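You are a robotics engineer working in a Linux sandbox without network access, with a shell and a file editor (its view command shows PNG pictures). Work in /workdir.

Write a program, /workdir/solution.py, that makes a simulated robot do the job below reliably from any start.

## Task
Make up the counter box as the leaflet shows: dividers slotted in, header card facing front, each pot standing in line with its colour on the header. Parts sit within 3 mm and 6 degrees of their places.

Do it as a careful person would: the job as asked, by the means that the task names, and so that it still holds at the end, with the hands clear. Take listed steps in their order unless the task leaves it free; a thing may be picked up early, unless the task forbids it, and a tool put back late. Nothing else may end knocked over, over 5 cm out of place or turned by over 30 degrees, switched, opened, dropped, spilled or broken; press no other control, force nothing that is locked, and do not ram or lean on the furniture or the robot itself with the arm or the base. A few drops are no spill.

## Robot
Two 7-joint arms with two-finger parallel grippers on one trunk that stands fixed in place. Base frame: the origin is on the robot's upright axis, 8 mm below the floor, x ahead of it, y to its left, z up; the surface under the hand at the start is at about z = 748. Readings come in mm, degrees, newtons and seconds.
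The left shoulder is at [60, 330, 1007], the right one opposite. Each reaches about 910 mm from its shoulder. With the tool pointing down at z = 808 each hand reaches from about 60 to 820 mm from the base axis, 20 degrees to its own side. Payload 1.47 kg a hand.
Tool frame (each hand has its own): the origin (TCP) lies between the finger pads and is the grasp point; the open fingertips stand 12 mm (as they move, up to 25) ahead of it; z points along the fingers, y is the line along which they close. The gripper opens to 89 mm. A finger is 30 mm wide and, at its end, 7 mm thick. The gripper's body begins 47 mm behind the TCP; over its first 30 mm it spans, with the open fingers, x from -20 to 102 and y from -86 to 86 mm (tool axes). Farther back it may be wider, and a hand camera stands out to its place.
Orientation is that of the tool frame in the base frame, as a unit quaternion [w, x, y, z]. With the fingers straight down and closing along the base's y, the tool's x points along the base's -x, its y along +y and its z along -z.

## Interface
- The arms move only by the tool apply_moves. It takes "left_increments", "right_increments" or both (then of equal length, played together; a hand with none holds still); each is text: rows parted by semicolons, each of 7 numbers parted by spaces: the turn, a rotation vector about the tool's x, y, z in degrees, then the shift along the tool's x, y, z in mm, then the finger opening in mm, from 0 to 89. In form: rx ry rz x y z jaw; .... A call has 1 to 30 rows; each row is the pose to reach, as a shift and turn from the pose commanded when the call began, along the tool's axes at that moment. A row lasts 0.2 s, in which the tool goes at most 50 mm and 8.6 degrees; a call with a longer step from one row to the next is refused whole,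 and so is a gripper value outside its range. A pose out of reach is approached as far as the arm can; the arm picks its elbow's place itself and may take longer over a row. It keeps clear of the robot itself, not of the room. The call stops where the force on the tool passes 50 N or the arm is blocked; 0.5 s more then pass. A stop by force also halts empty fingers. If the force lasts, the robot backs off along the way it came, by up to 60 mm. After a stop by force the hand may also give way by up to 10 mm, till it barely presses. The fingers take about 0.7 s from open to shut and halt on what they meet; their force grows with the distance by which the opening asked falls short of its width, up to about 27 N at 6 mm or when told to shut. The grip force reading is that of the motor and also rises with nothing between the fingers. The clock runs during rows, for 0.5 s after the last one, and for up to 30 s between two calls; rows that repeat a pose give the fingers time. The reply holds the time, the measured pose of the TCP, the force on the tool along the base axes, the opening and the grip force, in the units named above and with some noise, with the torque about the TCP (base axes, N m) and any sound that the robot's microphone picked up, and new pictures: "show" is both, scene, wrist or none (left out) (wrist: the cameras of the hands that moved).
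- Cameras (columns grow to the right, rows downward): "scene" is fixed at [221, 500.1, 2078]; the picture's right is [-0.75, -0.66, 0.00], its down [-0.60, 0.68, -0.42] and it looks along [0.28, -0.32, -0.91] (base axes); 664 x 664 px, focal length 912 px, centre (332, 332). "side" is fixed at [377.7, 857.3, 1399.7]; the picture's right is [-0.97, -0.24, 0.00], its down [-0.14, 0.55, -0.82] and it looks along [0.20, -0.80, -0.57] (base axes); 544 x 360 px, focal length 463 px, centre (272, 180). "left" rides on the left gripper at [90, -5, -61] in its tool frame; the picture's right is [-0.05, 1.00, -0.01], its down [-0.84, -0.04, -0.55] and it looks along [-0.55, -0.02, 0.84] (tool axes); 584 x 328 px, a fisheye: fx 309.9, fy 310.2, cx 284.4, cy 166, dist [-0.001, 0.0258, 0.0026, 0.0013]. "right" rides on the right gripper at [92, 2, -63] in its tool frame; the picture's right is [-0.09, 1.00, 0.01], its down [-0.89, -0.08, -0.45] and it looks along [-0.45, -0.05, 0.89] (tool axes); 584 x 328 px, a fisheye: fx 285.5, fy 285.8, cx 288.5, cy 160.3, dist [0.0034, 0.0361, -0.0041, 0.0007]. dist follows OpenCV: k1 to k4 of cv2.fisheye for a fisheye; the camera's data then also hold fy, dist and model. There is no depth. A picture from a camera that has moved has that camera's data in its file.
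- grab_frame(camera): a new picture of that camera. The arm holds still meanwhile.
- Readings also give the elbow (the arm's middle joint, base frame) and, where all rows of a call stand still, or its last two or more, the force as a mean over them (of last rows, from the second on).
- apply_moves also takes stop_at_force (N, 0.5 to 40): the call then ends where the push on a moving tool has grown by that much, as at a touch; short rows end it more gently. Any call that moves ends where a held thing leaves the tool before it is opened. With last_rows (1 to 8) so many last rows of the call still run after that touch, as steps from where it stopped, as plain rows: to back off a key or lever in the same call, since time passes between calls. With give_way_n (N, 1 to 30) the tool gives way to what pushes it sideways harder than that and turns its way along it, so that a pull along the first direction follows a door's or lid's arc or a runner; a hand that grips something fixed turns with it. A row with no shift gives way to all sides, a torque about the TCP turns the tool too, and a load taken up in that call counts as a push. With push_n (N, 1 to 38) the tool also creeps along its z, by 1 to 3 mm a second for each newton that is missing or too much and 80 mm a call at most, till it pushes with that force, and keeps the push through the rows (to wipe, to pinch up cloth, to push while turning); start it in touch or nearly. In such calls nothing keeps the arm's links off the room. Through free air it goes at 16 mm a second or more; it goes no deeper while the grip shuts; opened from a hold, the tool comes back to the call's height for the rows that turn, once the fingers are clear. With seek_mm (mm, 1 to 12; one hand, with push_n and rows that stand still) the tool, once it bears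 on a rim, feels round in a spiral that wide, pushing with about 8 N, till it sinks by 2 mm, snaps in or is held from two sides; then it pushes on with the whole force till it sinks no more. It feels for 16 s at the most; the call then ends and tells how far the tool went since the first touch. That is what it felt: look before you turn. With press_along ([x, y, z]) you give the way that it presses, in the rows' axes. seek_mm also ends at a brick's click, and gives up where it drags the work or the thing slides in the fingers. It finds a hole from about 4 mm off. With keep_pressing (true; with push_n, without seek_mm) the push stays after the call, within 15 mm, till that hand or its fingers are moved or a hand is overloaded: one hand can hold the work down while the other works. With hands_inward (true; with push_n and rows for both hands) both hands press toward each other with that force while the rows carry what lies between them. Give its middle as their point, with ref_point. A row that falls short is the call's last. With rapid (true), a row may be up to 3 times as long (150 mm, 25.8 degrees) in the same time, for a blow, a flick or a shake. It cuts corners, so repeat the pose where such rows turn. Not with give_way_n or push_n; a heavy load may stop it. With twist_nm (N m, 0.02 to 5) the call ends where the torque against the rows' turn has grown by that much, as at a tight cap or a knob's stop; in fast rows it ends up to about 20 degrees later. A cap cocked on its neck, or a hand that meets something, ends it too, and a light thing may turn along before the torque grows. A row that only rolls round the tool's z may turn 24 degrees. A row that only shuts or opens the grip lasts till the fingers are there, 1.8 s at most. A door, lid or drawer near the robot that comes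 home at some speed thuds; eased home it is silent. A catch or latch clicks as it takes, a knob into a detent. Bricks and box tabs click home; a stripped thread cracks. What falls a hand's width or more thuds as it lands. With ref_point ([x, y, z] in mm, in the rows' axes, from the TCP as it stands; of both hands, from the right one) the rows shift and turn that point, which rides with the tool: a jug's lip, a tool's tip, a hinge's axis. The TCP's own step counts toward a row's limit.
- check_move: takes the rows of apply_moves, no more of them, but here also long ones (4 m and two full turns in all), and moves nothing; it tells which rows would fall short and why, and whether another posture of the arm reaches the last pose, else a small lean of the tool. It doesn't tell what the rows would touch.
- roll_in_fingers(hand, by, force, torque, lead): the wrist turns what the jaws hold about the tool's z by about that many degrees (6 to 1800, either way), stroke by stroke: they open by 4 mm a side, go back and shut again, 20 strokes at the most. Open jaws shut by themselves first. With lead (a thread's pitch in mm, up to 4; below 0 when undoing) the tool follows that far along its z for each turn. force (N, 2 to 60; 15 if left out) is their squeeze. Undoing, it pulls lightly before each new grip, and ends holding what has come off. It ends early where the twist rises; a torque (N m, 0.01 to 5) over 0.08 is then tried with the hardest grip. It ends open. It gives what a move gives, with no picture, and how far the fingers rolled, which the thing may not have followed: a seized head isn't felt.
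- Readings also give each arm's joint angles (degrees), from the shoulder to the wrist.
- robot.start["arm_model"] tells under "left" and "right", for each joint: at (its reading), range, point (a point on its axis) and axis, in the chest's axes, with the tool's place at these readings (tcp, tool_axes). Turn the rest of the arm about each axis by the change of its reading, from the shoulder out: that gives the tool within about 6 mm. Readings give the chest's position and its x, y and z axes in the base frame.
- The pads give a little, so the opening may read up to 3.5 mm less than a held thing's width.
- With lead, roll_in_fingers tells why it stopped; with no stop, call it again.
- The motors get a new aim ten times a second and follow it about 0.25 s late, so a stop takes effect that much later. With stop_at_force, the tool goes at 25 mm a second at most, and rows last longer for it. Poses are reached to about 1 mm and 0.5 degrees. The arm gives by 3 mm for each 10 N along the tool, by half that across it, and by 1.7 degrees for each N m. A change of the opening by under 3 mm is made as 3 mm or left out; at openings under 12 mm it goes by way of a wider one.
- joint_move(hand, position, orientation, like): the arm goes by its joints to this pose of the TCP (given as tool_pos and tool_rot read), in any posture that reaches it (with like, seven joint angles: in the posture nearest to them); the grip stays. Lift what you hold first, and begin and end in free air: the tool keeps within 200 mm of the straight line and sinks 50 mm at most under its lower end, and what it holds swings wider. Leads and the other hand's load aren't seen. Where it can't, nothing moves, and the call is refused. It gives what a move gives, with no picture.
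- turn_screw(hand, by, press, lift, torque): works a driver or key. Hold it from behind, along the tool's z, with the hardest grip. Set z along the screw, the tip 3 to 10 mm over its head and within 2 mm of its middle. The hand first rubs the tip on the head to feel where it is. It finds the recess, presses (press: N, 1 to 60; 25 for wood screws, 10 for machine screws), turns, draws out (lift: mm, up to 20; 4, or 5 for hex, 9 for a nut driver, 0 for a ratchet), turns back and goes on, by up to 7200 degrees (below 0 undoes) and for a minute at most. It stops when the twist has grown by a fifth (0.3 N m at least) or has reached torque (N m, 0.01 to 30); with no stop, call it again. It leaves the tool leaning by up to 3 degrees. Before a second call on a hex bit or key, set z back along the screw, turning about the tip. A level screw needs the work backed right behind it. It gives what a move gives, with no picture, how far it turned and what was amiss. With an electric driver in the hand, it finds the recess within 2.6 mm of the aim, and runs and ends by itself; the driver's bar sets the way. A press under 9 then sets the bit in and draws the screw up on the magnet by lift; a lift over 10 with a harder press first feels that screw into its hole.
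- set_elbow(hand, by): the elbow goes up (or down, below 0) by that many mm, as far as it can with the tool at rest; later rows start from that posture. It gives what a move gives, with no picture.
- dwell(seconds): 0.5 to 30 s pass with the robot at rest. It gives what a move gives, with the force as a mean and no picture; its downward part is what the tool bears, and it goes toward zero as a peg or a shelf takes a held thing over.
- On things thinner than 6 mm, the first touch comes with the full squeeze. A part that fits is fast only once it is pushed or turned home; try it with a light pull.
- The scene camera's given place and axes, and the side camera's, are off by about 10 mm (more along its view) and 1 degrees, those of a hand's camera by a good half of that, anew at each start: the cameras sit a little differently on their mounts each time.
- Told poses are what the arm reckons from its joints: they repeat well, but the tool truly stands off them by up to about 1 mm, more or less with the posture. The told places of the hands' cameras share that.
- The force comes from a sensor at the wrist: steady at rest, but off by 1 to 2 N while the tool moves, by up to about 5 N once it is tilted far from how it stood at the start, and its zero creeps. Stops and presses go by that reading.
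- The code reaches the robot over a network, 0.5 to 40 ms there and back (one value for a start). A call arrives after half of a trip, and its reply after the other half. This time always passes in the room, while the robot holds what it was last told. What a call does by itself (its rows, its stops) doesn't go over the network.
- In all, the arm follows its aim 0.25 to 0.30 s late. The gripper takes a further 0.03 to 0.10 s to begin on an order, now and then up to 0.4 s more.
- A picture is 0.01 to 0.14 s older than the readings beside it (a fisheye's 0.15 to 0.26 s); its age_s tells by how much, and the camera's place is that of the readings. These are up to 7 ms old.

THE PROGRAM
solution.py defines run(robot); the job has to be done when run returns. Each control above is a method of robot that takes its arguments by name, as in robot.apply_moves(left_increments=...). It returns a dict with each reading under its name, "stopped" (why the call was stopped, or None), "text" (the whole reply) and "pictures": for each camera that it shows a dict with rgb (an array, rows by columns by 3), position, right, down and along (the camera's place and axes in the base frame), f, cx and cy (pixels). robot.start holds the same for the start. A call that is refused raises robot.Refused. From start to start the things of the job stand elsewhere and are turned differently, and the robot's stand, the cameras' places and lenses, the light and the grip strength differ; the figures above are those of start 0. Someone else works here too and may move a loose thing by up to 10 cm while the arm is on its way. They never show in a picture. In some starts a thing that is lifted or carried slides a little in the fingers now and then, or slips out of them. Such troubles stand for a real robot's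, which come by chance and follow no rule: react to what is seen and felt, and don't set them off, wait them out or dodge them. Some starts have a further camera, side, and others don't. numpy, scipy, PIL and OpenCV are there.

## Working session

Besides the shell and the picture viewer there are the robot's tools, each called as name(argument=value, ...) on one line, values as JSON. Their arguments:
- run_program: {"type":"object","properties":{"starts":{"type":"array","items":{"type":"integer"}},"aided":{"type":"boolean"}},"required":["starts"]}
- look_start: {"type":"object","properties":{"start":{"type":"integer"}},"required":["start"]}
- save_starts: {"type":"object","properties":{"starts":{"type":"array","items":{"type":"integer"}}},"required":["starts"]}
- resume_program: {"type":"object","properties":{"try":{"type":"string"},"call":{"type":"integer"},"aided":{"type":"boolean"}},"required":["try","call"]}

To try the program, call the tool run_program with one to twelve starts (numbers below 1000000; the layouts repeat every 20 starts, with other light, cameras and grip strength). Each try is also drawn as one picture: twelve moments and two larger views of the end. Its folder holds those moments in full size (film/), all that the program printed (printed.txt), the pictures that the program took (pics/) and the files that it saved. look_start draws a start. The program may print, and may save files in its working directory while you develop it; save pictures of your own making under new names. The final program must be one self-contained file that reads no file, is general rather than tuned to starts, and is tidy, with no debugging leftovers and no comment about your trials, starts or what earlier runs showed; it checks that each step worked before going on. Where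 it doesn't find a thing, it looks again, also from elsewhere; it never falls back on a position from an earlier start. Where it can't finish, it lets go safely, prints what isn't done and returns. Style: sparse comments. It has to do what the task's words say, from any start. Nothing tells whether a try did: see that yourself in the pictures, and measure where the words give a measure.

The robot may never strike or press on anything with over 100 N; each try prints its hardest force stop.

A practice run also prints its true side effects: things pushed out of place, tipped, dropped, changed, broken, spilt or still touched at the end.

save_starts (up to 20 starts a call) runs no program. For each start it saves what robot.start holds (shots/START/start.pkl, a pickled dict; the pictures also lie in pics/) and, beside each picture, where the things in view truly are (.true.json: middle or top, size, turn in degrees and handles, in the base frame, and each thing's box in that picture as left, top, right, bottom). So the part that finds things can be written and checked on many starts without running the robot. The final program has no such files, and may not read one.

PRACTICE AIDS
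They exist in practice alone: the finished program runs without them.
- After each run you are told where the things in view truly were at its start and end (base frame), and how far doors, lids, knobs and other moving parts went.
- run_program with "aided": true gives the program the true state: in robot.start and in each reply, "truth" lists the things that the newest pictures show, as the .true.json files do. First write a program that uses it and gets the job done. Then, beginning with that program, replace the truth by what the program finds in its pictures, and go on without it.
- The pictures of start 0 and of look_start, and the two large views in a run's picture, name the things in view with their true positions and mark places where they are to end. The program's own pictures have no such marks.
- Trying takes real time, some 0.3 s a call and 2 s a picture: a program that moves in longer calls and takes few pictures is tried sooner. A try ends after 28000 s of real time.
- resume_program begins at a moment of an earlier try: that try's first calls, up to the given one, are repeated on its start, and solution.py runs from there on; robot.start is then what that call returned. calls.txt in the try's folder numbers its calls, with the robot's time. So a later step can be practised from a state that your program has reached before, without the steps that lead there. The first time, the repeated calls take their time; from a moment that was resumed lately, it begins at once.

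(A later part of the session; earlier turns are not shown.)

```bash
cd /workdir && cat src/p6_bench.py src/p7_plan.py
```

```text
# ---------------------------------------------------------------- the bench

TABLE_GUESS = 745.0
FREE_AIR = 70.0
WORK_DEPTH = 218.0        # the hands keep out of the leaflet's room, this far behind the box
WORK_AREA = ((380, 980), (-700, 600))


class Bench:
    """Both arms, what is known to stand on the table, and moves through free air."""

    def __init__(self, robot):
        self.robot = robot
        self.arms = [Arm(robot, name) for name in ("left", "right")]
        self.things = []
        self.box = Thing("box", flat_pose(600, 0, TABLE_GUESS + RIM, 0), BOX)

    def other(self, arm):
        return self.arms[arm is self.arms[0]]

    def table(self, arm=None):
        return (arm.box if arm else self.box.pose).p[2] - RIM

    @property
    def area(self):
        x, y, _ = self.box.pose.p
        return (x - 280, x + 380), (y - 500, y + 500)

    def obstacles(self, *but):
        top = Thing("table", flat_pose(0, 0, self.table(), 0), [block((-2000, 2000), (-2000, 2000), (-100, 0))])
        backdrop = Thing("backdrop", self.box.pose.nudged((WORK_DEPTH, 0, -RIM), 18 * EY), [block((0, 90), (-420, 35), (0, 330))])
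        return [thing for thing in (top, self.box, backdrop, *self.things) if thing not in but]

    def crowding(self, poses, jaw, *but, spare=0.0):
        """Grows as the hand comes near other things at these poses; without bound where it would touch them."""
        room = min(clearance(pose(hand_points(jaw)), self.obstacles(*but), 10) for pose in poses) + spare
        return np.inf if room < 2 else max(0.0, 10 - room) / 4

    def bare_spots(self, thing, radius):
        """Free places on the table in front of the box and beside it."""
        spots = self.box.pose(lattice((-180, 20), (-300, 300), (-RIM, -RIM), step=50))
        things = self.obstacles(thing)[1:]
        return [spot for spot in spots if spot[0] > 420 and clearance(spot + 10 * EZ[None], things, radius) >= radius]

    def look(self, arm):
        return View(self.robot.grab_frame(camera=arm.name)["pictures"][arm.name], arm)

    def route(self, arm, goal, levels):
        """Up, across and down; the wrist never turns through its far stop."""
        stops = [pose.shifted((level - pose.p[2]) * EZ) for pose, level in zip((arm.aim, goal), levels)]
        yaws = [tool_yaw(pose.R) for pose in stops]
        if abs(yaws[1] - yaws[0]) > 120:
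            stops.insert(1, Pose((stops[0].p + stops[1].p) / 2, tool_rot(np.mean(yaws), 15)))
        path, here = [], arm.aim
        for stop in (*stops, goal):
            far, turned = here.gap(stop)
            count = int(np.ceil(max(far / 20, turned / 7.5) - 1e-6))
            path += [here.towards(stop, k / count) for k in range(1, count + 1)]
            here = stop
        margin = min(10.0, arm.slack(goal), arm.slack(arm.aim))
        return [arm.within_reach(pose, margin) for pose in path] or [goal]

    def travel(self, arm, goal, jaw=None, rest=2):
        """Takes the lowest way on which hand and load pass everything, and a pot wherever it may stand."""
        points = hand_points(round(arm.gap if jaw is None else max(jaw, arm.gap)))
        if arm.load:
            points = np.vstack([points, arm.hold(skin(arm.load.blocks, 10))])
        things = [*self.obstacles(arm.load), self.other(arm).hand]
        needed = min(14.0, *(clearance(pose(points), things) for pose in (arm.aim, goal))) - 1
        low = [pose.p[2] + max(0.0, self.table() + FREE_AIR - pose(points)[:, 2].min()) for pose in (arm.aim, goal)]
        ways = []
        for levels in (low, *([max(low) + rise] * 2 for rise in (0, 12, 25, 50, 80, 120))):
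            path = self.route(arm, goal, levels)
            ways.append((min(clearance(pose(points), things) for pose in path), path))
            if ways[-1][0] >= needed:
                break
        print('      tight way',arm.name,needed,[round(w[0],1) for w in ways]) if ways[-1][0]<needed else None  #DEV
        stopped = arm.glide(max(ways, key=lambda way: way[0])[1], jaw, rest)
        if stopped:
            raise Trouble(f"the {arm.name} arm was stopped on its way: {stopped}")

    def relocate(self, arm, goal, jaw=None):
        """Takes an empty hand to the goal from high up, which also sets its posture right."""
        def raised(pose):
            return arm.within_reach(pose.shifted(max(0.0, self.table() + 200 - pose.p[2]) * EZ))

        arm.aside = False
        if arm.aim.gap(raised(arm.aim))[0] > 5:
            self.travel(arm, raised(arm.aim), rest=0)
        arm.swing(raised(goal))
        self.travel(arm, goal, jaw)

    def reach_out(self, arm, goal, jaw):
        if arm.aside or arm.awkward:
            self.relocate(arm, goal, jaw)
        else:
            self.travel(arm, goal, jaw)

    def park(self, arm):
        if arm.aside != "parked":
            self.relocate(arm, Pose((400, arm.side * 620, self.table() + 240), tool_rot(arm.side * 30, 0)))
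            arm.aside = "parked"

    def withdraw(self, arm):
        """Parks an arm that is near the other hand's load, which a swing would not mind."""
        self.travel(arm, Pose((450, arm.side * 380, self.table() + 240), tool_rot(arm.side * 20)), rest=0)
        self.park(arm)

    def grasp(self, arm, thing, tool, width, askew=0.0):
        """Goes on from a pose that is ready for it, and backs off again if that fails."""
        goal, jaw = thing.pose @ tool, arm.jaw
        near = goal.nudged(-22 * EZ)
        arm.move(near, step=15, angle=4)
        short = arm.feel(goal.nudged(-7 * EZ), 6, 5)
        short = short + 7 if short else arm.feel(goal, 4, 2)
        say(arm,f'   grasp short {short:.1f}') if short else None  #DEV
        if short:
            arm.move(arm.pose.nudged((tip_depth(jaw) - tip_depth(width) - 0.2) * EZ))
        if short > 6 or not arm.grip(thing, thing.pose.inv() @ arm.aim, width, askew):
            say(arm,'   missed')  #DEV
            arm.set_jaw(jaw)
            arm.move(near)
            raise Trouble(f"the fingers missed the {thing.name}")

    def set_down(self, arm, place, start, jaw):
        """Lowers the load from `start` above the place until it bears, and lets go."""
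        def tool(height):
            return place.shifted(height * EZ) @ arm.hold.inv()

        arm.feel(tool(start), 6, 5)
        arm.settle(tool(start))
        if arm.feel(tool(4), 5, 5) > 4:
            arm.move(tool(start), step=10)
            raise Trouble(f"the {arm.load.name} met something on its way down")
        arm.feel(tool(-8), 4, 1.5)
        say(arm,f'   lowered {(arm.pose@arm.hold).p[2]-place.p[2]:.1f}')  #DEV
        arm.release(place, jaw)

    def put_away(self, arm):
        """Lowers the load over a free place until it bears, and lets go there."""
        points = (arm.pose @ arm.hold)(skin(arm.load.blocks, 10))
        foot = np.r_[points.mean(0)[:2], points[:, 2].min()]
        spot = min(self.bare_spots(arm.load, 55) or [foot], key=lambda spot: np.linalg.norm(spot - foot))
        self.travel(arm, arm.within_reach(arm.aim.shifted(spot - foot + FREE_AIR * EZ), 40))
        arm.feel(arm.aim.shifted((self.table() - spot[2] - FREE_AIR - 8) * EZ), 4, 5)
        arm.release(arm.pose @ arm.hold, arm.width + 14)

    def view_from(self, arm, target, yaw, tilt, distance):
        """Looks at the target: more slantwise, more from the shoulder's side and from farther off as need be."""
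        for _ in range(50):
            pose = arm.eye_pose(target, yaw, tilt, distance)
            if arm.wrist(pose)[2] < self.table() + 200 or arm.slack(pose) < 25 and tilt > 35:
                distance += 12
            elif arm.slack(pose) < 25:
                yaw, tilt = yaw + 0.15 * wrap(arm.bearing(target) - yaw), tilt + 3
            else:
                break
        self.relocate(arm, arm.within_reach(pose), OPEN)
        return self.look(arm)

    def box_in(self, view):
        """The box's pose as this picture has it, or as the arm knew it."""
        known = view.arm.box
        lock = lock_box(view, known, others=[*self.things, self.other(view.arm).hand])
        print('      lock',view.arm.name,lock and (len(lock.points),(known.inv()@lock.box).p,rotvec((known.inv()@lock.box).R)))  #DEV
        if lock is None or np.any(np.array(known.gap(lock.box)) > (4, 1.5)):
            return known
        x = least_squares(lambda x: np.r_[lock.misfit(known.nudged(x[:3], x[3:]), view.camera), x[:3], x[3:] / 0.2],
                          np.zeros(6)).x
        return known.nudged(x[:3], x[3:])

    def spot_box(self, views):
        pose, score = top_search(views, ROUGH_BOX, np.arange(-40, 41, 4), TABLE_GUESS + RIM, WORK_AREA)
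        if score > 0.65:
            self.box.pose = pose
        return score > 0.65

    def find_box(self):
        by_name = {arm.name: arm for arm in self.arms}
        views = [View(picture, by_name.get(name)) for name, picture in self.robot.start["pictures"].items()]
        for arm in self.arms:
            arm.centre_wrist()
        for arm in self.arms:
            if self.spot_box(views):
                return
            self.park(self.other(arm))
            views.append(self.view_from(arm, np.array([600, arm.side * 150, TABLE_GUESS]), 0, 10, 420))
        if not self.spot_box(views[-2:]):
            raise Trouble("the box was not found")

    def calibrate(self, arm):
        """Finds the box exactly, and with it how the arm's camera sits; gives the pictures."""
        self.park(self.other(arm))
        views, locks, guess = [], [], self.box.pose
        for attempt, (turned, tilt, distance) in enumerate(
                ((0, 5, 280), (-55, 10, 230), (0, -18, 210), (55, 10, 230), (0, 25, 240), (-25, 0, 250), (25, 0, 250))):
            if attempt > 4 and len(locks) > 3:
                break
            views.append(self.view_from(arm, guess.p, 0.6 * arm.bearing(guess.p) + turned, tilt, distance))
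            yaws = guess.yaw + np.arange(-10, 11) / (10 if locks else 1)
            guess, _ = top_search(views[-1:], BOX_LAYERS, yaws, guess.p[2], around(guess.p, 24 if locks else 60))
            lock = lock_box(views[-1], guess, (14, 7, 3, 2, 1.5))
            if lock and len(lock.points) > 60:
                locks.append(lock)
                guess = flat_pose(*lock.box.p, lock.box.yaw)
        if len(locks) < 3:
            self.spot_box(views)
            raise Trouble(f"the {arm.name} camera did not make out the box")
        arm.box, arm.mount = calibrate(locks)
        print('calibrated',arm.name,len(locks),arm.box.p,round(arm.box.yaw,2),arm.mount)  #DEV
        self.box.pose, arm.board = arm.box, board_shade(views, arm.box)
        return views

    def views_round(self, arm, target, distance=240):
        """Pictures of one place from three sides."""
        self.park(self.other(arm))
        return [self.view_from(arm, target, 0.6 * arm.bearing(target) + turned, tilt, distance)
                for turned, tilt in ((-60, 28), (0, 0), (60, 28))]

    def overview(self, arm, shift=0.0):
        """Pictures of the arm's side of the table."""
        self.park(self.other(arm))
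        views = []
        for x, y, tilt in ((170, 130, 20), (100, 330, 10), (-90, 240, 0)):
            target = self.box.pose((x + shift / 2, arm.side * (y + shift), -20))
            views.append(self.view_from(arm, target, 0.4 * arm.bearing(target), tilt, 350))
        return views


# ---------------------------------------------------------------- grips

POT_JAW, POT_LOOSE, POT_WIDE = 50, 44, 58
HOVER = 50.0
HALF_IN = 20.0            # a card this far above its seat stands by itself


def tipped(point, angle):
    """A turn about the x axis through `point`."""
    return Pose(point) @ Pose(R=turn(angle * EX)) @ Pose(-np.asarray(point, float))


def cheapest(options, extra):
    """The best of (cost, choice) options; `extra` tells the costs that are slow to work out."""
    best = (np.inf, None)
    for cost, choice in sorted(options, key=lambda option: option[0]):
        if cost >= best[0]:
            break
        best = min(best, (cost + extra(choice), choice), key=lambda option: option[0])
    return best


@dataclass
class CardGrip:
    """How to take a card. One that stands far off is hooked by its top and tipped forward with its rack."""
    arm: Arm
    kind: Kind
    tool: Pose
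    flip: Pose
    tip: float = 0.0
    hook: float = 0.0

    @property
    def jaw(self):
        return 28 if self.hook else 20

    def poses(self, card):
        """Ready, round the card, gripping it, and with the card drawn out."""
        towards = np.sign(card.inv()(self.arm.shoulder)[1])
        round_it = card @ tipped(self.kind.height * EZ, -towards * self.hook)
        round_it = round_it.nudged(towards * self.hook / 5 * EY)
        held = card @ tipped((0, towards * self.kind.rack[1], -RACK_FLOOR), -towards * self.tip)
        return [pose @ self.tool for pose in (round_it.nudged(45 * EZ), round_it, held, held.nudged(24 * EZ))]


def pinch_tool(x, depth, side, lean):
    """Fingers on the faces of a card whose edge is the x axis; their lower corner is `depth` below it."""
    R = tool_rot(side, lean)
    return Pose((x, 0, 15 * abs(np.sin(np.radians(lean))) - depth) - tip_depth(3) * R[:, 2], R)


def card_tool(kind, offset, side, lean):
    return pinch_tool(offset, kind.pinch, side, lean).shifted(kind.height * EZ)


def plan_card(bench, card, seat):
    """The easiest grip with which one arm both takes the card and puts it in its seat."""
    kind, options = card.kind, []
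    offsets = (-23, -20) if kind is SHORT else range(-100, 101, 20)
    for arm, side, offset, lean, flip in itertools.product(bench.arms, (0, 180), offsets, range(0, 41, 5), kind.flips):
        tool = card_tool(kind, offset * (-1 if side else 1), side, lean)
        seated = arm.box @ seat @ flip @ tool
        cost = (arm.strain(seated, seated.shifted((DEPTH + HOVER) * EZ))
                + abs(offset - 10 * (kind is not SHORT)) / 45 + abs(lean - 15) / 15)
        for tip in (0,) if kind is SHORT else (0, 12, 18, 24):
            for hook in range(tip, 49, 6) if tip else (0,):
                grip = CardGrip(arm, kind, tool, flip, tip, hook)
                strain = arm.strain(*grip.poses(card.pose)[1:]) if cost < np.inf else cost
                if strain < np.inf:
                    options.append((cost + strain + 2 * bool(tip) + tip / 20 + hook / 20, grip))
                    if arm.slack(grip.poses(card.pose)[1]) > 25:
                        break

    def crowding(grip):
        seated = bench.box.pose @ seat @ grip.flip @ grip.tool
        return max(bench.crowding(grip.poses(card.pose)[:3], grip.jaw, card), bench.crowding([seated], 14, card))

    best = cheapest(options, crowding)
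    if best[1] is None:
        raise Trouble(f"no hand can get at the {kind.name}")
    g=best[1]; print('   plan',kind.name,g.arm.name,round(best[0],1),'off',g.tool(tip_depth(3)*EZ)[0].round(),'lean',np.degrees(np.arcsin(g.tool.R[0,2])).round(),'tip',g.tip,g.hook,[round(g.arm.slack(p)) for p in g.poses(card.pose)])  #DEV
    return best[1]


def plan_seat(bench, arm, card, seat, tool, lift=0.0):
    """Cost and way round for bringing a card that is held like this to within `lift` of its seat."""
    def seated(box, way):
        return (box @ way @ tool).shifted(lift * EZ)

    if abs(tool.R[1, 1]) < 0.9 or tool.R[2, 2] > -0.6:
        return np.inf, None
    ways = [seat @ flip for flip in card.kind.flips]
    return cheapest([(arm.strain(seated(arm.box, way), seated(arm.box, way).shifted((DEPTH + 10 - lift) * EZ)), way) for way in ways],
                    lambda way: bench.crowding([seated(bench.box.pose, way)], 14, card))


@lru_cache(maxsize=None)
def loose_grips(kind):
    """Cost, tool, skew, opening and width of the grips on a card's faces and, for a divider, on its long edges."""
    grips, half = [], kind.length / 2
    for cost, edge, reach in ((0, Pose(kind.height * EZ), half), (4, Pose(R=turn(180 * EY)), half),
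                              *((2, Pose(kind.middle + s * half * EX, turn(s * 90 * EY)), kind.height / 2) for s in (-1, 1))):
        for x, depth, side, lean, skew in itertools.product(lattice((19 - reach, reach - 19), step=19)[:, 0], (19, 12),
                                                            (0, 180), range(-30, 46, 15), range(-30, 31, 15)):
            tool = edge @ tipped(-depth / 2 * EZ, skew) @ pinch_tool(x, depth, side, lean)
            grips.append((cost + abs(skew) / 12 + (19 - depth) / 5 + abs(lean - 10) / 40, tool, skew, 16 + abs(skew) // 3, 3))
    for x, depth, side, lean, skew, face in () if kind is HEADER else itertools.product(
            lattice((10 - half, half - 10), step=15)[:, 0], (9, 4), (0, 180), (0, 10, 20, 30), range(-30, 31, 15), (-90, 90)):
        tool = Pose(kind.middle, turn((face + skew) * EX)) @ pinch_tool(x, depth + abs(skew) / 3, side, lean)
        grips += [(3 + abs(skew) / 8 + (9 - depth) / 5 + lean / 12 + (50 - jaw) / 5, tool, skew, jaw, kind.height) for jaw in (50, 44)]
    return [(cost + abs(abs(tool(25 * EZ)[0]) - 30) / (kind.length / 5), tool, *rest) for cost, tool, *rest in grips]


def plan_pickup(bench, card, pose):
    """Cost and grip for picking up a card that lies in this pose; the tips may come down on what it lies on."""
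    grips = [grip for grip in loose_grips(card.kind) if pose.R[2] @ grip[1].R[:, 2] < -0.45]
    hands = [(pose @ tool).nudged(-(2 if width == 3 else 6) * EZ) for _, tool, _, _, width in grips]
    tips = [hand(np.vstack([corners(b) for b in finger_blocks(grip[3])[::4]])) for hand, grip in zip(hands, grips)]
    free = distances(np.reshape(tips, (-1, 16, 3)), bench.obstacles(card), 3).min(1) > 1
    options = [(grips[k][0] + arm.strain(hands[k], hands[k].nudged(-40 * EZ)), (arm, hands[k], *grips[k][1:]))
               for k in np.flatnonzero(free) for arm in bench.arms]

    def crowding(choice):
        hand, jaw = choice[1], choice[4]
        cost = bench.crowding([hand], jaw, card, spare=1)
        return cost if cost == np.inf else bench.crowding([hand.nudged(-back * EZ) for back in (7, 22, 40)], jaw, card, spare=1)

    cost, choice = cheapest(options, crowding)
    return cost, choice and (choice[0], *choice[2:])


def plan_drag(bench, card):
    """Arm, pose of the shut fingers on the card, and a shift after which it can be picked up; None if there is none."""
    kind, things = card.kind, bench.obstacles(card)[1:]
    points = card.pose(skin(card.blocks, 8))
    least, shifts = min(2.0, clearance(points, things)) - 1.5, []
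    for way in circle(12) @ turn(card.pose.yaw * EZ).T:
        for far in range(10, 101, 10):
            if clearance(points + far * way, things) < least:
                break
            if far % 20 == 0:
                shifts.append((far / 25, far * way))
    _, shift = cheapest(shifts, lambda shift: max(0.0, plan_pickup(bench, card, card.pose.shifted(shift))[0] - 7))
    if shift is None:
        return None
    options = []
    for arm, x, yaw, lean in itertools.product(bench.arms, np.linspace(-0.4, 0.4, 7), range(-120, 121, 15), (0, 15, 30)):
        R = tool_rot(yaw, lean)
        tool = Pose(card.pose(kind.middle + x * kind.length * EX) - R @ (-13 * bool(lean), 0, tip_depth(0)), R)
        options.append((arm.strain(tool, tool.shifted(shift)) + 4 * abs(x) + lean / 30, (arm, tool, shift)))
    return cheapest(options, lambda choice: bench.crowding(
        [choice[1].shifted(t * shift + 5 * EZ) for t in (0, 0.5, 1)], 0, card, spare=1))[1]


def in_air(arm, tool):
    """The cost of a pose between the two arms: the fingers had best point down or inwards."""
    z = tool.R[:, 2]
    return np.inf if z[2] > 0.15 else arm.strain(tool) + 1.5 * (1 + z[2]) + 6 * max(0.0, arm.side * z[1] + 0.2)


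def wrists_apart(arm, tool, other_tool):
    apart = tool(-WRIST_BACK * EZ) - other_tool(-WRIST_BACK * EZ)
    return arm.side * apart[1] > 120 and np.linalg.norm(apart) > 200


def top_grips(bench, giver, seat):
    """Cost and tool of the grips on the top edge that are open to the other hand."""
    card, kind, taker, grips = giver.load, giver.load.kind, bench.other(giver), []
    hand = Thing("hand", giver.hold.inv(), giver.hand.blocks)
    offsets = (-42, -32, -23, 23, 32, 42) if kind is SHORT else range(-100, 101, 25)
    for offset, side, lean in itertools.product(offsets, (0, 180), (-30, -15, 0, 15, 30)):
        tool = card_tool(kind, offset, side, lean)
        room = min(clearance(tool.shifted(up * EZ)(hand_points(24)), [hand], 35) for up in (0, 35))
        if room > 6:
            cost = min(10.0, plan_seat(bench, taker, card, seat, tool)[0], plan_seat(bench, taker, card, seat, tool, HALF_IN)[0] + 3)
            grips.append((cost + (35 - room) / 8 + abs(offset) / 60, tool))
    return grips


def plan_taking(taker, giving, pose, grips):
    """Cost and tool for taking over a card at `pose` from the hand at `giving`."""
    return cheapest(grips, lambda tool: in_air(taker, pose @ tool) if wrists_apart(taker, pose @ tool, giving) else np.inf)


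def plan_show(bench, giver, grips):
    """Where the giver holds its card up to the other hand, for a look and for one of these grips."""
    spot, tool, options = np.array([480, 0, bench.table() + 190]), giver.hold.inv(), []
    for yaw, roll, pitch in itertools.product(range(0, 360, 30), range(-90, 91, 30), range(-60, 61, 30)):
        pose = Pose(spot, turn(yaw * EZ) @ turn(roll * EX) @ turn(pitch * EY)).nudged(-giver.load.kind.middle)
        low = pose(corners(giver.load.kind.block))[:, 2].min()
        pose = pose.shifted(max(0.0, bench.table() + 110 - low) * EZ)
        options.append((in_air(giver, pose @ tool) + 1.5 * abs(pose.R[0, 1]) + abs(pitch) / 60, pose))
    cost, pose = cheapest(options, lambda pose: plan_taking(bench.other(giver), pose @ tool, pose, grips)[0] if grips else 0)
    if pose is None:
        raise Trouble(f"the {giver.load.name} cannot be passed to the other hand")
    print('   show plan',giver.name,round(cost,1),'z',(pose@tool).R[:,2],'yaw',round(tool_yaw((pose@tool).R)),'card up',pose.R[:,2],len(grips))  #DEV
    return pose @ tool


def pot_tool(lean):
    """The fingers stay on the lid, above the walls of a cell."""
    R = tool_rot(0, lean)
    depth = 14 - 15 * np.sin(np.radians(lean))
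    return Pose((POT_HEIGHT - depth) * EZ - tip_depth(2 * POT_RADIUS) * R[:, 2], R)


def best_turn(bench, arm, pot, place, tool, jaw):
    """Cost and pose of the best way round to have the hand on a pot that stands at `place`."""
    def crowding(pose):
        over_rim = clearance((pose @ tool)(hand_points(jaw)), [bench.box], 5)
        unseen = hidden_from((pose @ tool)(arm.lens.p - 35 * EZ), pose(15 * circle(6) + POT_HEIGHT * EZ), bench.obstacles(pot))
        return (bench.crowding([pose @ tool], jaw, pot, bench.box) + (np.inf if over_rim < 0 else (5 - over_rim) / 4)
                + 5 * unseen.mean())

    poses = [flat_pose(*place, bench.box.pose.yaw + yaw) for yaw in range(-135, 136, 15)]
    return cheapest([(arm.strain(pose @ tool, (pose @ tool).shifted(65 * EZ)) + abs(pose.yaw) / 200, pose)
                     for pose in poses], crowding)


def plan_pot(bench, arm, pot, place, jaw):
    """Cost and grip for taking a standing pot and setting it down at `place` with this arm."""
    def both_ends(tool):
        taking = best_turn(bench, arm, pot, pot.pose.p, tool, jaw)[0]
        return taking if taking == np.inf else taking + best_turn(bench, arm, pot, place, tool, POT_LOOSE)[0]

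    return cheapest([(abs(lean - 9) / 12, pot_tool(lean)) for lean in range(5, 31, 5)], both_ends)


def plan_rest(bench, arm, pot, tool):
    """Cost and pose for setting a pot on the table: standing if the grip allows, else with its lid to the robot."""
    slant = np.degrees(np.arctan2(tool.R[2, 0], -tool.R[2, 2]))
    leans = [(0, slant)] * int(abs(slant) < 64) + [(6, np.clip(slant - 90 * np.sign(slant), -35, 50))] * int(abs(slant) > 40)
    options = []
    for (cost, lean), yaw, spot in itertools.product(leans, range(-120, 121, 30), bench.bare_spots(pot, 55)):
        R = tool_rot(yaw, lean) @ tool.R.T
        upright = abs(R[2, 2])
        middle = spot + (POT_HEIGHT / 2 * upright + POT_RADIUS * np.sqrt(max(0, 1 - upright ** 2))) * EZ
        pose = Pose(middle - POT_HEIGHT / 2 * R[:, 2], R)
        cost += bool(cost) * (abs(heading(-R[:, 2])) / 40 + 8 * upright)
        options.append((cost + abs(spot[1]) / 250 + np.linalg.norm(spot - pot.pose.p) / 400, pose))
    return cheapest(options, lambda pose: arm.strain(pose @ tool) + bench.crowding([pose @ tool], POT_WIDE, pot)
                    if arm.strain(pose @ tool) < np.inf else np.inf)


def plan_rescue(bench, pot):
    """Arm, grip and opening for picking up a pot in whatever pose; None if there is no way."""
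    options, rests = [], {}
    for arm, spin, slant in itertools.product(bench.arms, range(0, 360, 15), range(-165, 166, 15)):
        R = tool_rot(spin, slant)
        down = -(pot.pose.R @ R)[2, 2]
        strain = arm.strain(pot.pose @ Pose(35 * EZ - 19 * R[:, 2], R)) if down > 0.55 else np.inf
        for along, depth, jaw in itertools.product((8, 18, 30, 42, 51), (9, 5, 1), (POT_WIDE, POT_LOOSE + 2)):
            if strain < np.inf:
                cost = (strain + 2 * (1 - down) + abs(along - 33) / 15 + (9 - depth) / 4 + (POT_WIDE - jaw) / 8
                        + 6 * (abs(slant) > 64))
                options.append((cost, (arm, Pose(along * EZ + (depth - tip_depth(37)) * R[:, 2], R), jaw, slant)))

    def extra(choice):
        arm, tool, jaw, slant = choice
        poses = [(pot.pose @ tool).nudged(-back * EZ) for back in (0, 20, 45)]
        cost = bench.crowding(poses[:1], jaw, pot, spare=1.5)
        if cost == np.inf or bench.crowding(poses[1:], jaw, pot, spare=1.5) + arm.strain(*poses) == np.inf:
            return np.inf
        if (arm, slant) not in rests:
            rests[arm, slant] = plan_rest(bench, arm, pot, tool)[0] - 6 * (abs(slant) > 64)
        return cost + rests[arm, slant]

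    cost, choice = cheapest(options, extra)
    if choice: print('   rescue plan',pot.name,pot.pose(29*EZ).round(),'axis',pot.pose.R[:,2],choice[0].name,round(cost,1),'slant',choice[3],'jaw',choice[2],'tips',choice[1](24*EZ).round(),'z',(pot.pose@choice[1]).R[:,2],'rest',round(rests[choice[0],choice[3]],1))  #DEV
    return choice and choice[:3]
```

```bash
cd /workdir && cat src/p8_cards.py
```

```text
# ---------------------------------------------------------------- dividers and header

class Rack:
    """The cards of one kind: finds them in their rack and draws them out."""

    def __init__(self, bench, kind):
        self.bench, self.kind = bench, kind
        self.base = Thing("rack", None, rack_bars(kind))
        self.waiting = {slot: Thing(kind.name, None, [kind.block], kind) for slot in kind.slots}
        self.fresh, self.misses = False, 0

    @property
    def parts(self):
        return [self.base, *self.waiting.values()]

    def others(self):
        return [thing for thing in (self.bench.box, *self.bench.things) if thing not in self.parts]

    def stand(self, pose):
        if self.base.pose is None:
            self.bench.things += self.parts
        self.base.pose = pose
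        for slot, card in self.waiting.items():
            card.pose = pose.nudged(slot * EY)

    def find(self, views):
        """Searches the whole table, or round the place where the rack last stood."""
        last = self.base.pose
        if last:
            yaws, area = last.yaw + np.arange(-45, 46, 3), around(last.p, 130)
        else:
            yaws, area = np.arange(30, 151, 3) if self.kind is HEADER else np.arange(0, 180, 3), self.bench.area
        pose = find_rack(views, self.kind, list(self.waiting), yaws, self.bench.table(), area, self.others())
        if pose:
            self.stand(pose)
        return pose is not None

    def adjust(self, views):
        """Follows a rack that has been nudged."""
        pose, sharpness = edge_search(views, self.base.pose, *rack_model(self.kind, self.waiting), (12, 12, 0, 0, 0, 6), self.others())
        if sharpness > 0.35:
            self.stand(pose)

    def sight(self, arm):
        """A fresh look at the rack from some way off, and from elsewhere if need be."""
        target, views = self.base.pose(self.kind.height / 2 * EZ), []
        for turned, distance in ((0, 300), (-30, 360), (30, 360)):
            views.append(self.bench.view_from(arm, target, 0.4 * arm.bearing(target) + turned, 28, distance))
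            if self.find(views):
                return
        raise Trouble(f"the {self.kind.name} was not found in its rack")

    def next_card(self):
        return min(self.waiting.items(), key=lambda item: np.linalg.norm(item[1].pose.p - self.bench.box.pose.p))

    def take(self, seat):
        bench, (slot, card) = self.bench, self.next_card()
        self.misses += 1
        arm = plan_card(bench, card, seat).arm
        if not self.fresh:
            bench.park(bench.other(arm))
            self.sight(arm)
        self.fresh = False
        grip = plan_card(bench, card, seat)
        arm = grip.arm
        if not bench.other(arm).aside:
            bench.park(bench.other(arm))
        bench.reach_out(arm, grip.poses(card.pose)[0], grip.jaw)
        view = bench.look(arm)
        edges, blocks = rack_model(self.kind, self.waiting)
        level = self.base.pose.shifted((bench.table(arm) + RACK_FLOOR - self.base.pose.p[2]) * EZ)
        pose, sharpness = edge_search([view], level, edges, blocks, (7 * (self.kind is SHORT), 6, 0, 0, 0, 3), self.others())
        print('      hover',round(sharpness,2),(level.inv()@pose).p,round((level.inv()@pose).yaw,1))  #DEV
        if sharpness < 0.3:
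            raise Trouble(f"the {self.kind.name} is not where it was")
        self.stand(pose)
        ready, round_it, held, drawn = grip.poses(card.pose)
        arm.move(ready.towards(round_it, 0.4))
        if arm.feel(round_it, 6, 5) > 3:
            arm.move(ready)
            raise Trouble(f"the fingers met something at the {self.kind.name}")
        if grip.tip:
            arm.move(held, step=5, angle=2.5, rest=1)
        if not arm.grip(card, grip.tool, 3):
            arm.set_jaw(grip.jaw)
            arm.move(drawn)
            raise Trouble(f"the fingers missed the {self.kind.name}")
        self.misses = 0
        arm.move(drawn, step=5)
        say(arm,'   drawn')  #DEV
        del self.waiting[slot]
        self.fresh = True


class Fitting:
    """Brings one card into one seat, from its rack or from wherever it has fallen."""

    def __init__(self, bench, racks, kind, seat):
        self.bench, self.racks, self.kind, self.seat = bench, racks, kind, seat
        self.card, self.known_hold = None, False

    @property
    def holder(self):
        return next((arm for arm in self.bench.arms if self.card and arm.load is self.card), None)

    def run(self):
        rack = self.racks[self.kind]
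        if self.card is None or self.card in rack.waiting.values():
            slot, self.card = rack.next_card()
            if rack.misses < 2:
                rack.take(self.seat)
                self.known_hold = True
            else:
                del rack.waiting[slot]
                rack.misses = 0
        if not self.holder and self.recover():
            return
        for _ in range(3):
            if self.known_hold and self.way_in():
                return self.slot_in(self.holder)
            self.regrip(self.holder)
        raise Trouble(f"no hand has the {self.kind.name} by its top edge")

    def way_in(self):
        arm = self.holder
        return plan_seat(self.bench, arm, self.card, self.seat, arm.hold.inv(), HALF_IN)[1]

    def post(self, arm, goal):
        """Puts the idle hand where it sees the box and the card above it, clear of the card's way there."""
        bench, helper, target = self.bench, self.bench.other(arm), self.bench.box.pose(45 * EZ)
        way = [arm.aim, *bench.route(arm, goal, (arm.aim.p[2], goal.p[2]))[::-3]]
        passing = [replace(thing, pose=pose @ hold) for pose in way for thing, hold in ((arm.hand, Pose()), (arm.load, arm.hold))]
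        liked = 110 if self.kind is SHORT else 135
        options = []
        for distance, tilt, yaw in itertools.product((290, 340, 390, 440), (68, 60), range(95, 146, 10)):
            pose = helper.eye_pose(target, bench.box.pose.yaw + helper.side * yaw, -tilt, distance)
            there = helper.aim.gap(pose)[0] < 3
            options.append((distance / 50 + abs(yaw - liked) / 15 - tilt / 10 - 2.5 * there, there, pose))
        for _, there, pose in sorted(options, key=lambda option: option[0]):
            points = pose(hand_points(OPEN))
            if helper.slack(pose) > 15 and clearance(points, bench.obstacles()) > 20 and clearance(points, passing, 70) > 55:
                if not there:
                    bench.relocate(helper, pose, OPEN)
                helper.aside = "watching"
                return
        raise Trouble("the idle hand has no place to watch from")

    def watch(self, arm, box):
        """A picture from the idle hand, the step from the frame of `arm` to its own, and what may hide the card."""
        view = self.bench.look(self.bench.other(arm))
        across = self.bench.box_in(view) @ box.inv()
        others = self.bench.obstacles(self.card, *(rack.base for rack in self.racks.values()))
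        return view, across, [replace(thing, pose=across @ thing.pose) for thing in (arm.hand, *others)]

    def measure(self, arm, box):
        """Takes note of how the card has slid in the fingers; tells whether it was seen."""
        view, across, others = self.watch(arm, box)
        match, guess = CardMatch([view], self.kind, others), across @ self.card.pose
        pose, likeness = match.in_fingers(guess, arm.pinch, 1)
        if likeness < LIKE_CARD:
            pose, likeness = match.in_fingers(guess, arm.pinch, 2.5)
        if likeness > LIKE_CARD / 2 and (self.kind is not SHORT or max(pose.gap(guess)) > 2):
            arm.hold = (across @ arm.pose).inv() @ pose
        return likeness > LIKE_CARD / 2

    def slot_in(self, arm):
        bench, card, box, seat = self.bench, self.card, arm.box, self.way_in()
        for x, y in ((0, 0), (-1.2, 0), (0, 1.2), (0, -1.2), (1.5, 0), (-2.5, 0), (0, 2.4), (0, -2.4)):
            def tool(height):
                return box.nudged((x - (self.kind is SHORT), y, height)) @ seat @ arm.hold.inv()

            self.post(arm, tool(DEPTH + HOVER))
            bench.travel(arm, tool(DEPTH + HOVER))
            card.pose, self.known_hold = arm.pose @ arm.hold, False
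            box = bench.box_in(bench.look(arm))
            if not self.measure(arm, box) and (x or y) or not self.way_in():
                raise Trouble(f"the {card.name} has slid too far in the fingers")
            arm.move(tool(DEPTH + 5), step=12, angle=3)
            arm.settle(tool(DEPTH + 5))
            short = arm.feel(tool(DEPTH - 8), 5, 2) or arm.feel(tool(5), 9, 5) or arm.feel(tool(-4), 9, 2)
            height = (box.inv() @ arm.pose @ arm.hold).p[2] + DEPTH
            say(arm,f'   inserted {short:.1f} {height:.1f}')  #DEV
            if height < 4 or height < HALF_IN and bench.crowding([tool(0)], 3, card) == np.inf:
                break
            arm.move(tool(DEPTH + HOVER), step=10)
        else:
            raise Trouble(f"the {card.name} would not go into its slot")
        arm.set_jaw(14)
        card.pose, arm.load = box @ seat, None
        arm.move(arm.within_reach(arm.aim.shifted(60 * EZ)), step=15, rest=2)
        view, across, others = self.watch(arm, box)
        pose, sharpness = edge_search([view], across @ card.pose, card_edges(self.kind, 4), card.blocks, (0, 0, 6, 0, 3, 0), others)
        off = (across @ card.pose).inv() @ pose
        print('      seated',round(sharpness,2),off.p,round(off.tilt,1))  #DEV
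        if max(height, off.p[2] + abs(off.R[2, 0]) * self.kind.length / 3) > 2.5 or sharpness < 0.25:
            self.press_home()

    def press_home(self):
        """Presses on the card's top edge with shut fingers, and feels that it is down."""
        bench, kind = self.bench, self.kind
        for x in (0,) if kind is SHORT else (-PITCH, PITCH):
            tools = [(arm, arm.box @ self.seat @ pinch_tool(x, 0, side, lean).shifted(kind.height * EZ), lean)
                     for arm in bench.arms for side in (0, 180) for lean in range(0, 41, 5)]
            _, (arm, tool) = cheapest([(min(arm.strain(tool), 99) + lean / 15 + 3 * bool(arm.aside), (arm, tool))
                                       for arm, tool, lean in tools], lambda _: 0)
            if not bench.other(arm).aside:
                bench.park(bench.other(arm))
            bench.reach_out(arm, tool.shifted((HALF_IN + 8) * EZ), 0)
            arm.feel(tool.shifted(4 * EZ), 14, 4) or arm.feel(tool.shifted(-6 * EZ), 10, 2)
            height = arm.pose.p[2] - tool.p[2]
            say(arm,f'   pressed {height:.1f}')  #DEV
            arm.move(tool.shifted(50 * EZ), step=15)
            if height > 3.5:
                raise Trouble(f"the {kind.name} does not go right down")

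    def locate(self):
        """Finds the loose card in pictures from both hands; gives the match."""
        bench, card, views = self.bench, self.card, []
        for distance in (200 + self.kind.length / 3, 400):
            target = np.r_[card.pose(self.kind.middle)[:2], bench.table() + 25]
            for arm in sorted(bench.arms, key=lambda arm: bool(arm.aside)):
                views += bench.views_round(arm, target, distance)
            for rack in self.racks.values():
                rack.adjust(views[::2])
            match = CardMatch(views, self.kind, bench.obstacles(card))
            pose = match.search(card.pose, bench.table())
            if pose:
                card.pose = pose
                print('   rescue: card at',pose(self.kind.middle).round(),round(pose.yaw),round(pose.tilt))  #DEV
                return views
        raise Trouble(f"the {card.name} was not found again")

    def lay_flat(self, table):
        """A card that is seen all but flat on the table lies flat on it."""
        pose, middle = self.card.pose, self.kind.middle
        if pose(corners(self.kind.block))[:, 2].max() < table + 7.5:
            R = turn(np.degrees(np.cross(pose.R[:, 1], EZ)) * np.sign(pose.R[2, 1])) @ pose.R
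            self.card.pose = Pose(np.r_[pose(middle)[:2], table + 1.5], R).nudged(-middle)

    def recover(self):
        """Picks the loose card up; tells whether it has turned out to sit in its seat instead."""
        bench, card = self.bench, self.card
        self.known_hold = self.racks[self.kind].fresh = False
        for _ in range(4):
            views = self.locate()
            seats = [bench.box.pose @ self.seat @ flip for flip in self.kind.flips]
            if any(np.all(np.array(card.pose.gap(seat)) < (6, 4)) for seat in seats):
                self.press_home()
                card.pose = seats[0]
                return True
            self.lay_flat(bench.table())
            cost, plan = plan_pickup(bench, card, card.pose)
            if plan:
                print('   rescue plan',plan[0].name,round(cost,1),'tips',plan[1](24*EZ).round(),'z',(card.pose@plan[1]).R[:,2],plan[2:])  #DEV
                self.pick_up(views, *plan)
                return False
            self.drag()
        raise Trouble(f"the {card.name} cannot be picked up where it lies")

    def pick_up(self, views, arm, tool, skew, jaw, width):
        bench, card = self.bench, self.card
        bench.park(bench.other(arm))
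        bench.relocate(arm, (card.pose @ tool).nudged(-45 * EZ), jaw)
        views = [view for view in views if view.arm is arm] + [bench.look(arm)] * 2
        was=card.pose  #DEV
        card.pose = CardMatch(views, self.kind, bench.obstacles(card)).polish(card.pose, np.repeat([1, 0], 3))
        self.lay_flat(bench.table(arm))
        print('      hover',card.pose.p-was.p)  #DEV
        bench.grasp(arm, card, tool, width, abs(skew) / 3)
        say(arm,'   gripped')  #DEV
        arm.square_up()
        arm.feel(arm.within_reach(arm.aim.shifted(45 * EZ)), 15, 5)
        say(arm,'   lifted')  #DEV

    def drag(self):
        plan = plan_drag(self.bench, self.card)
        if plan is None:
            raise Trouble(f"no hand can get at the {self.kind.name}")
        arm, tool, shift = plan
        print('   rescue drag',arm.name,tool.p,shift)  #DEV
        self.bench.park(self.bench.other(arm))
        self.bench.relocate(arm, tool.shifted(30 * EZ), 0)
        arm.feel(tool.shifted(-15 * EZ), 4, 3)
        start = arm.pose.shifted(-1.2 * EZ)
        arm.move(start)
        say(arm,'   pressing')  #DEV
        arm.feel(start.shifted(shift), 12, 5)
        say(arm,'   dragged')  #DEV
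        self.card.pose = self.card.pose.shifted(shift)
        arm.move(arm.within_reach(arm.aim.shifted(45 * EZ)), step=15)

    def inspect(self, giver):
        """The pose of the held card as the other hand sees it, from three sides."""
        bench, card, eye = self.bench, self.card, self.bench.other(giver)
        card.pose = giver.pose @ giver.hold
        middle, points = card.pose(self.kind.middle), card.pose(face_rows(self.kind)[:, :3])
        options, views = [], []
        for yaw, tilt, farther in itertools.product(range(-120, 121, 20), range(-70, 31, 20), (0, 50)):
            pose = eye.eye_pose(middle, yaw, tilt, 170 + self.kind.length / 3 + farther)
            camera = pose @ eye.lens
            options.append((in_air(eye, pose) + 5 * (1 - abs(camera.R[:, 2] @ card.pose.R[:, 1])) + farther / 40
                            + 8 * hidden_from(camera.p, points, [giver.hand]).mean(), pose))

        def crowding(pose):
            if any((pose @ eye.lens).R[:, 2] @ view.camera.R[:, 2] > 0.85 for view in views):
                return np.inf
            near = clearance(pose(hand_points(OPEN)), [giver.hand, *bench.obstacles()], 40) < 35
            return np.inf if near or not wrists_apart(eye, pose, giver.pose) else 0.0

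        for _ in range(3):
            _, pose = cheapest(options, crowding)
            if pose:
                eye.aside = False
                bench.travel(eye, pose, OPEN)
                views.append(bench.look(eye))
        if len(views) < 2:
            raise Trouble(f"the other hand cannot get a look at the {card.name}")
        match = CardMatch(views, self.kind, [giver.hand, *bench.obstacles(card)])
        pose, likeness = match.in_fingers(card.pose, giver.pinch, 2.5, (3, 3, 2, 4 + giver.width / 5, 1.5, 3))
        if likeness < LIKE_CARD / 2:
            raise Trouble(f"the {card.name} is not seen in the hand")
        card.pose = match.right_way_round(pose, card.pose)
        giver.hold = giver.pose.inv() @ card.pose
        giver.square_up()

    def regrip(self, giver):
        """Shows the card to the other hand, which takes it by the top edge unless it is already held there."""
        bench, card, taker = self.bench, self.card, self.bench.other(giver)
        bench.park(taker)
        bench.travel(giver, plan_show(bench, giver, [] if self.way_in() else top_grips(bench, giver, self.seat)))
        say(giver,'   showing')  #DEV
        self.inspect(giver)
        self.known_hold = True
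        tool = not self.way_in() and plan_taking(taker, giver.pose, card.pose, top_grips(bench, giver, self.seat))[1]
        if not tool:
            return bench.withdraw(taker)
        bench.travel(taker, (card.pose @ tool).nudged(-40 * EZ), 24)
        bench.grasp(taker, card, tool, 3, 2)
        say(taker,'   taken over')  #DEV
        giver.release(card.pose, giver.width + 16, 60)
        bench.withdraw(giver)
```

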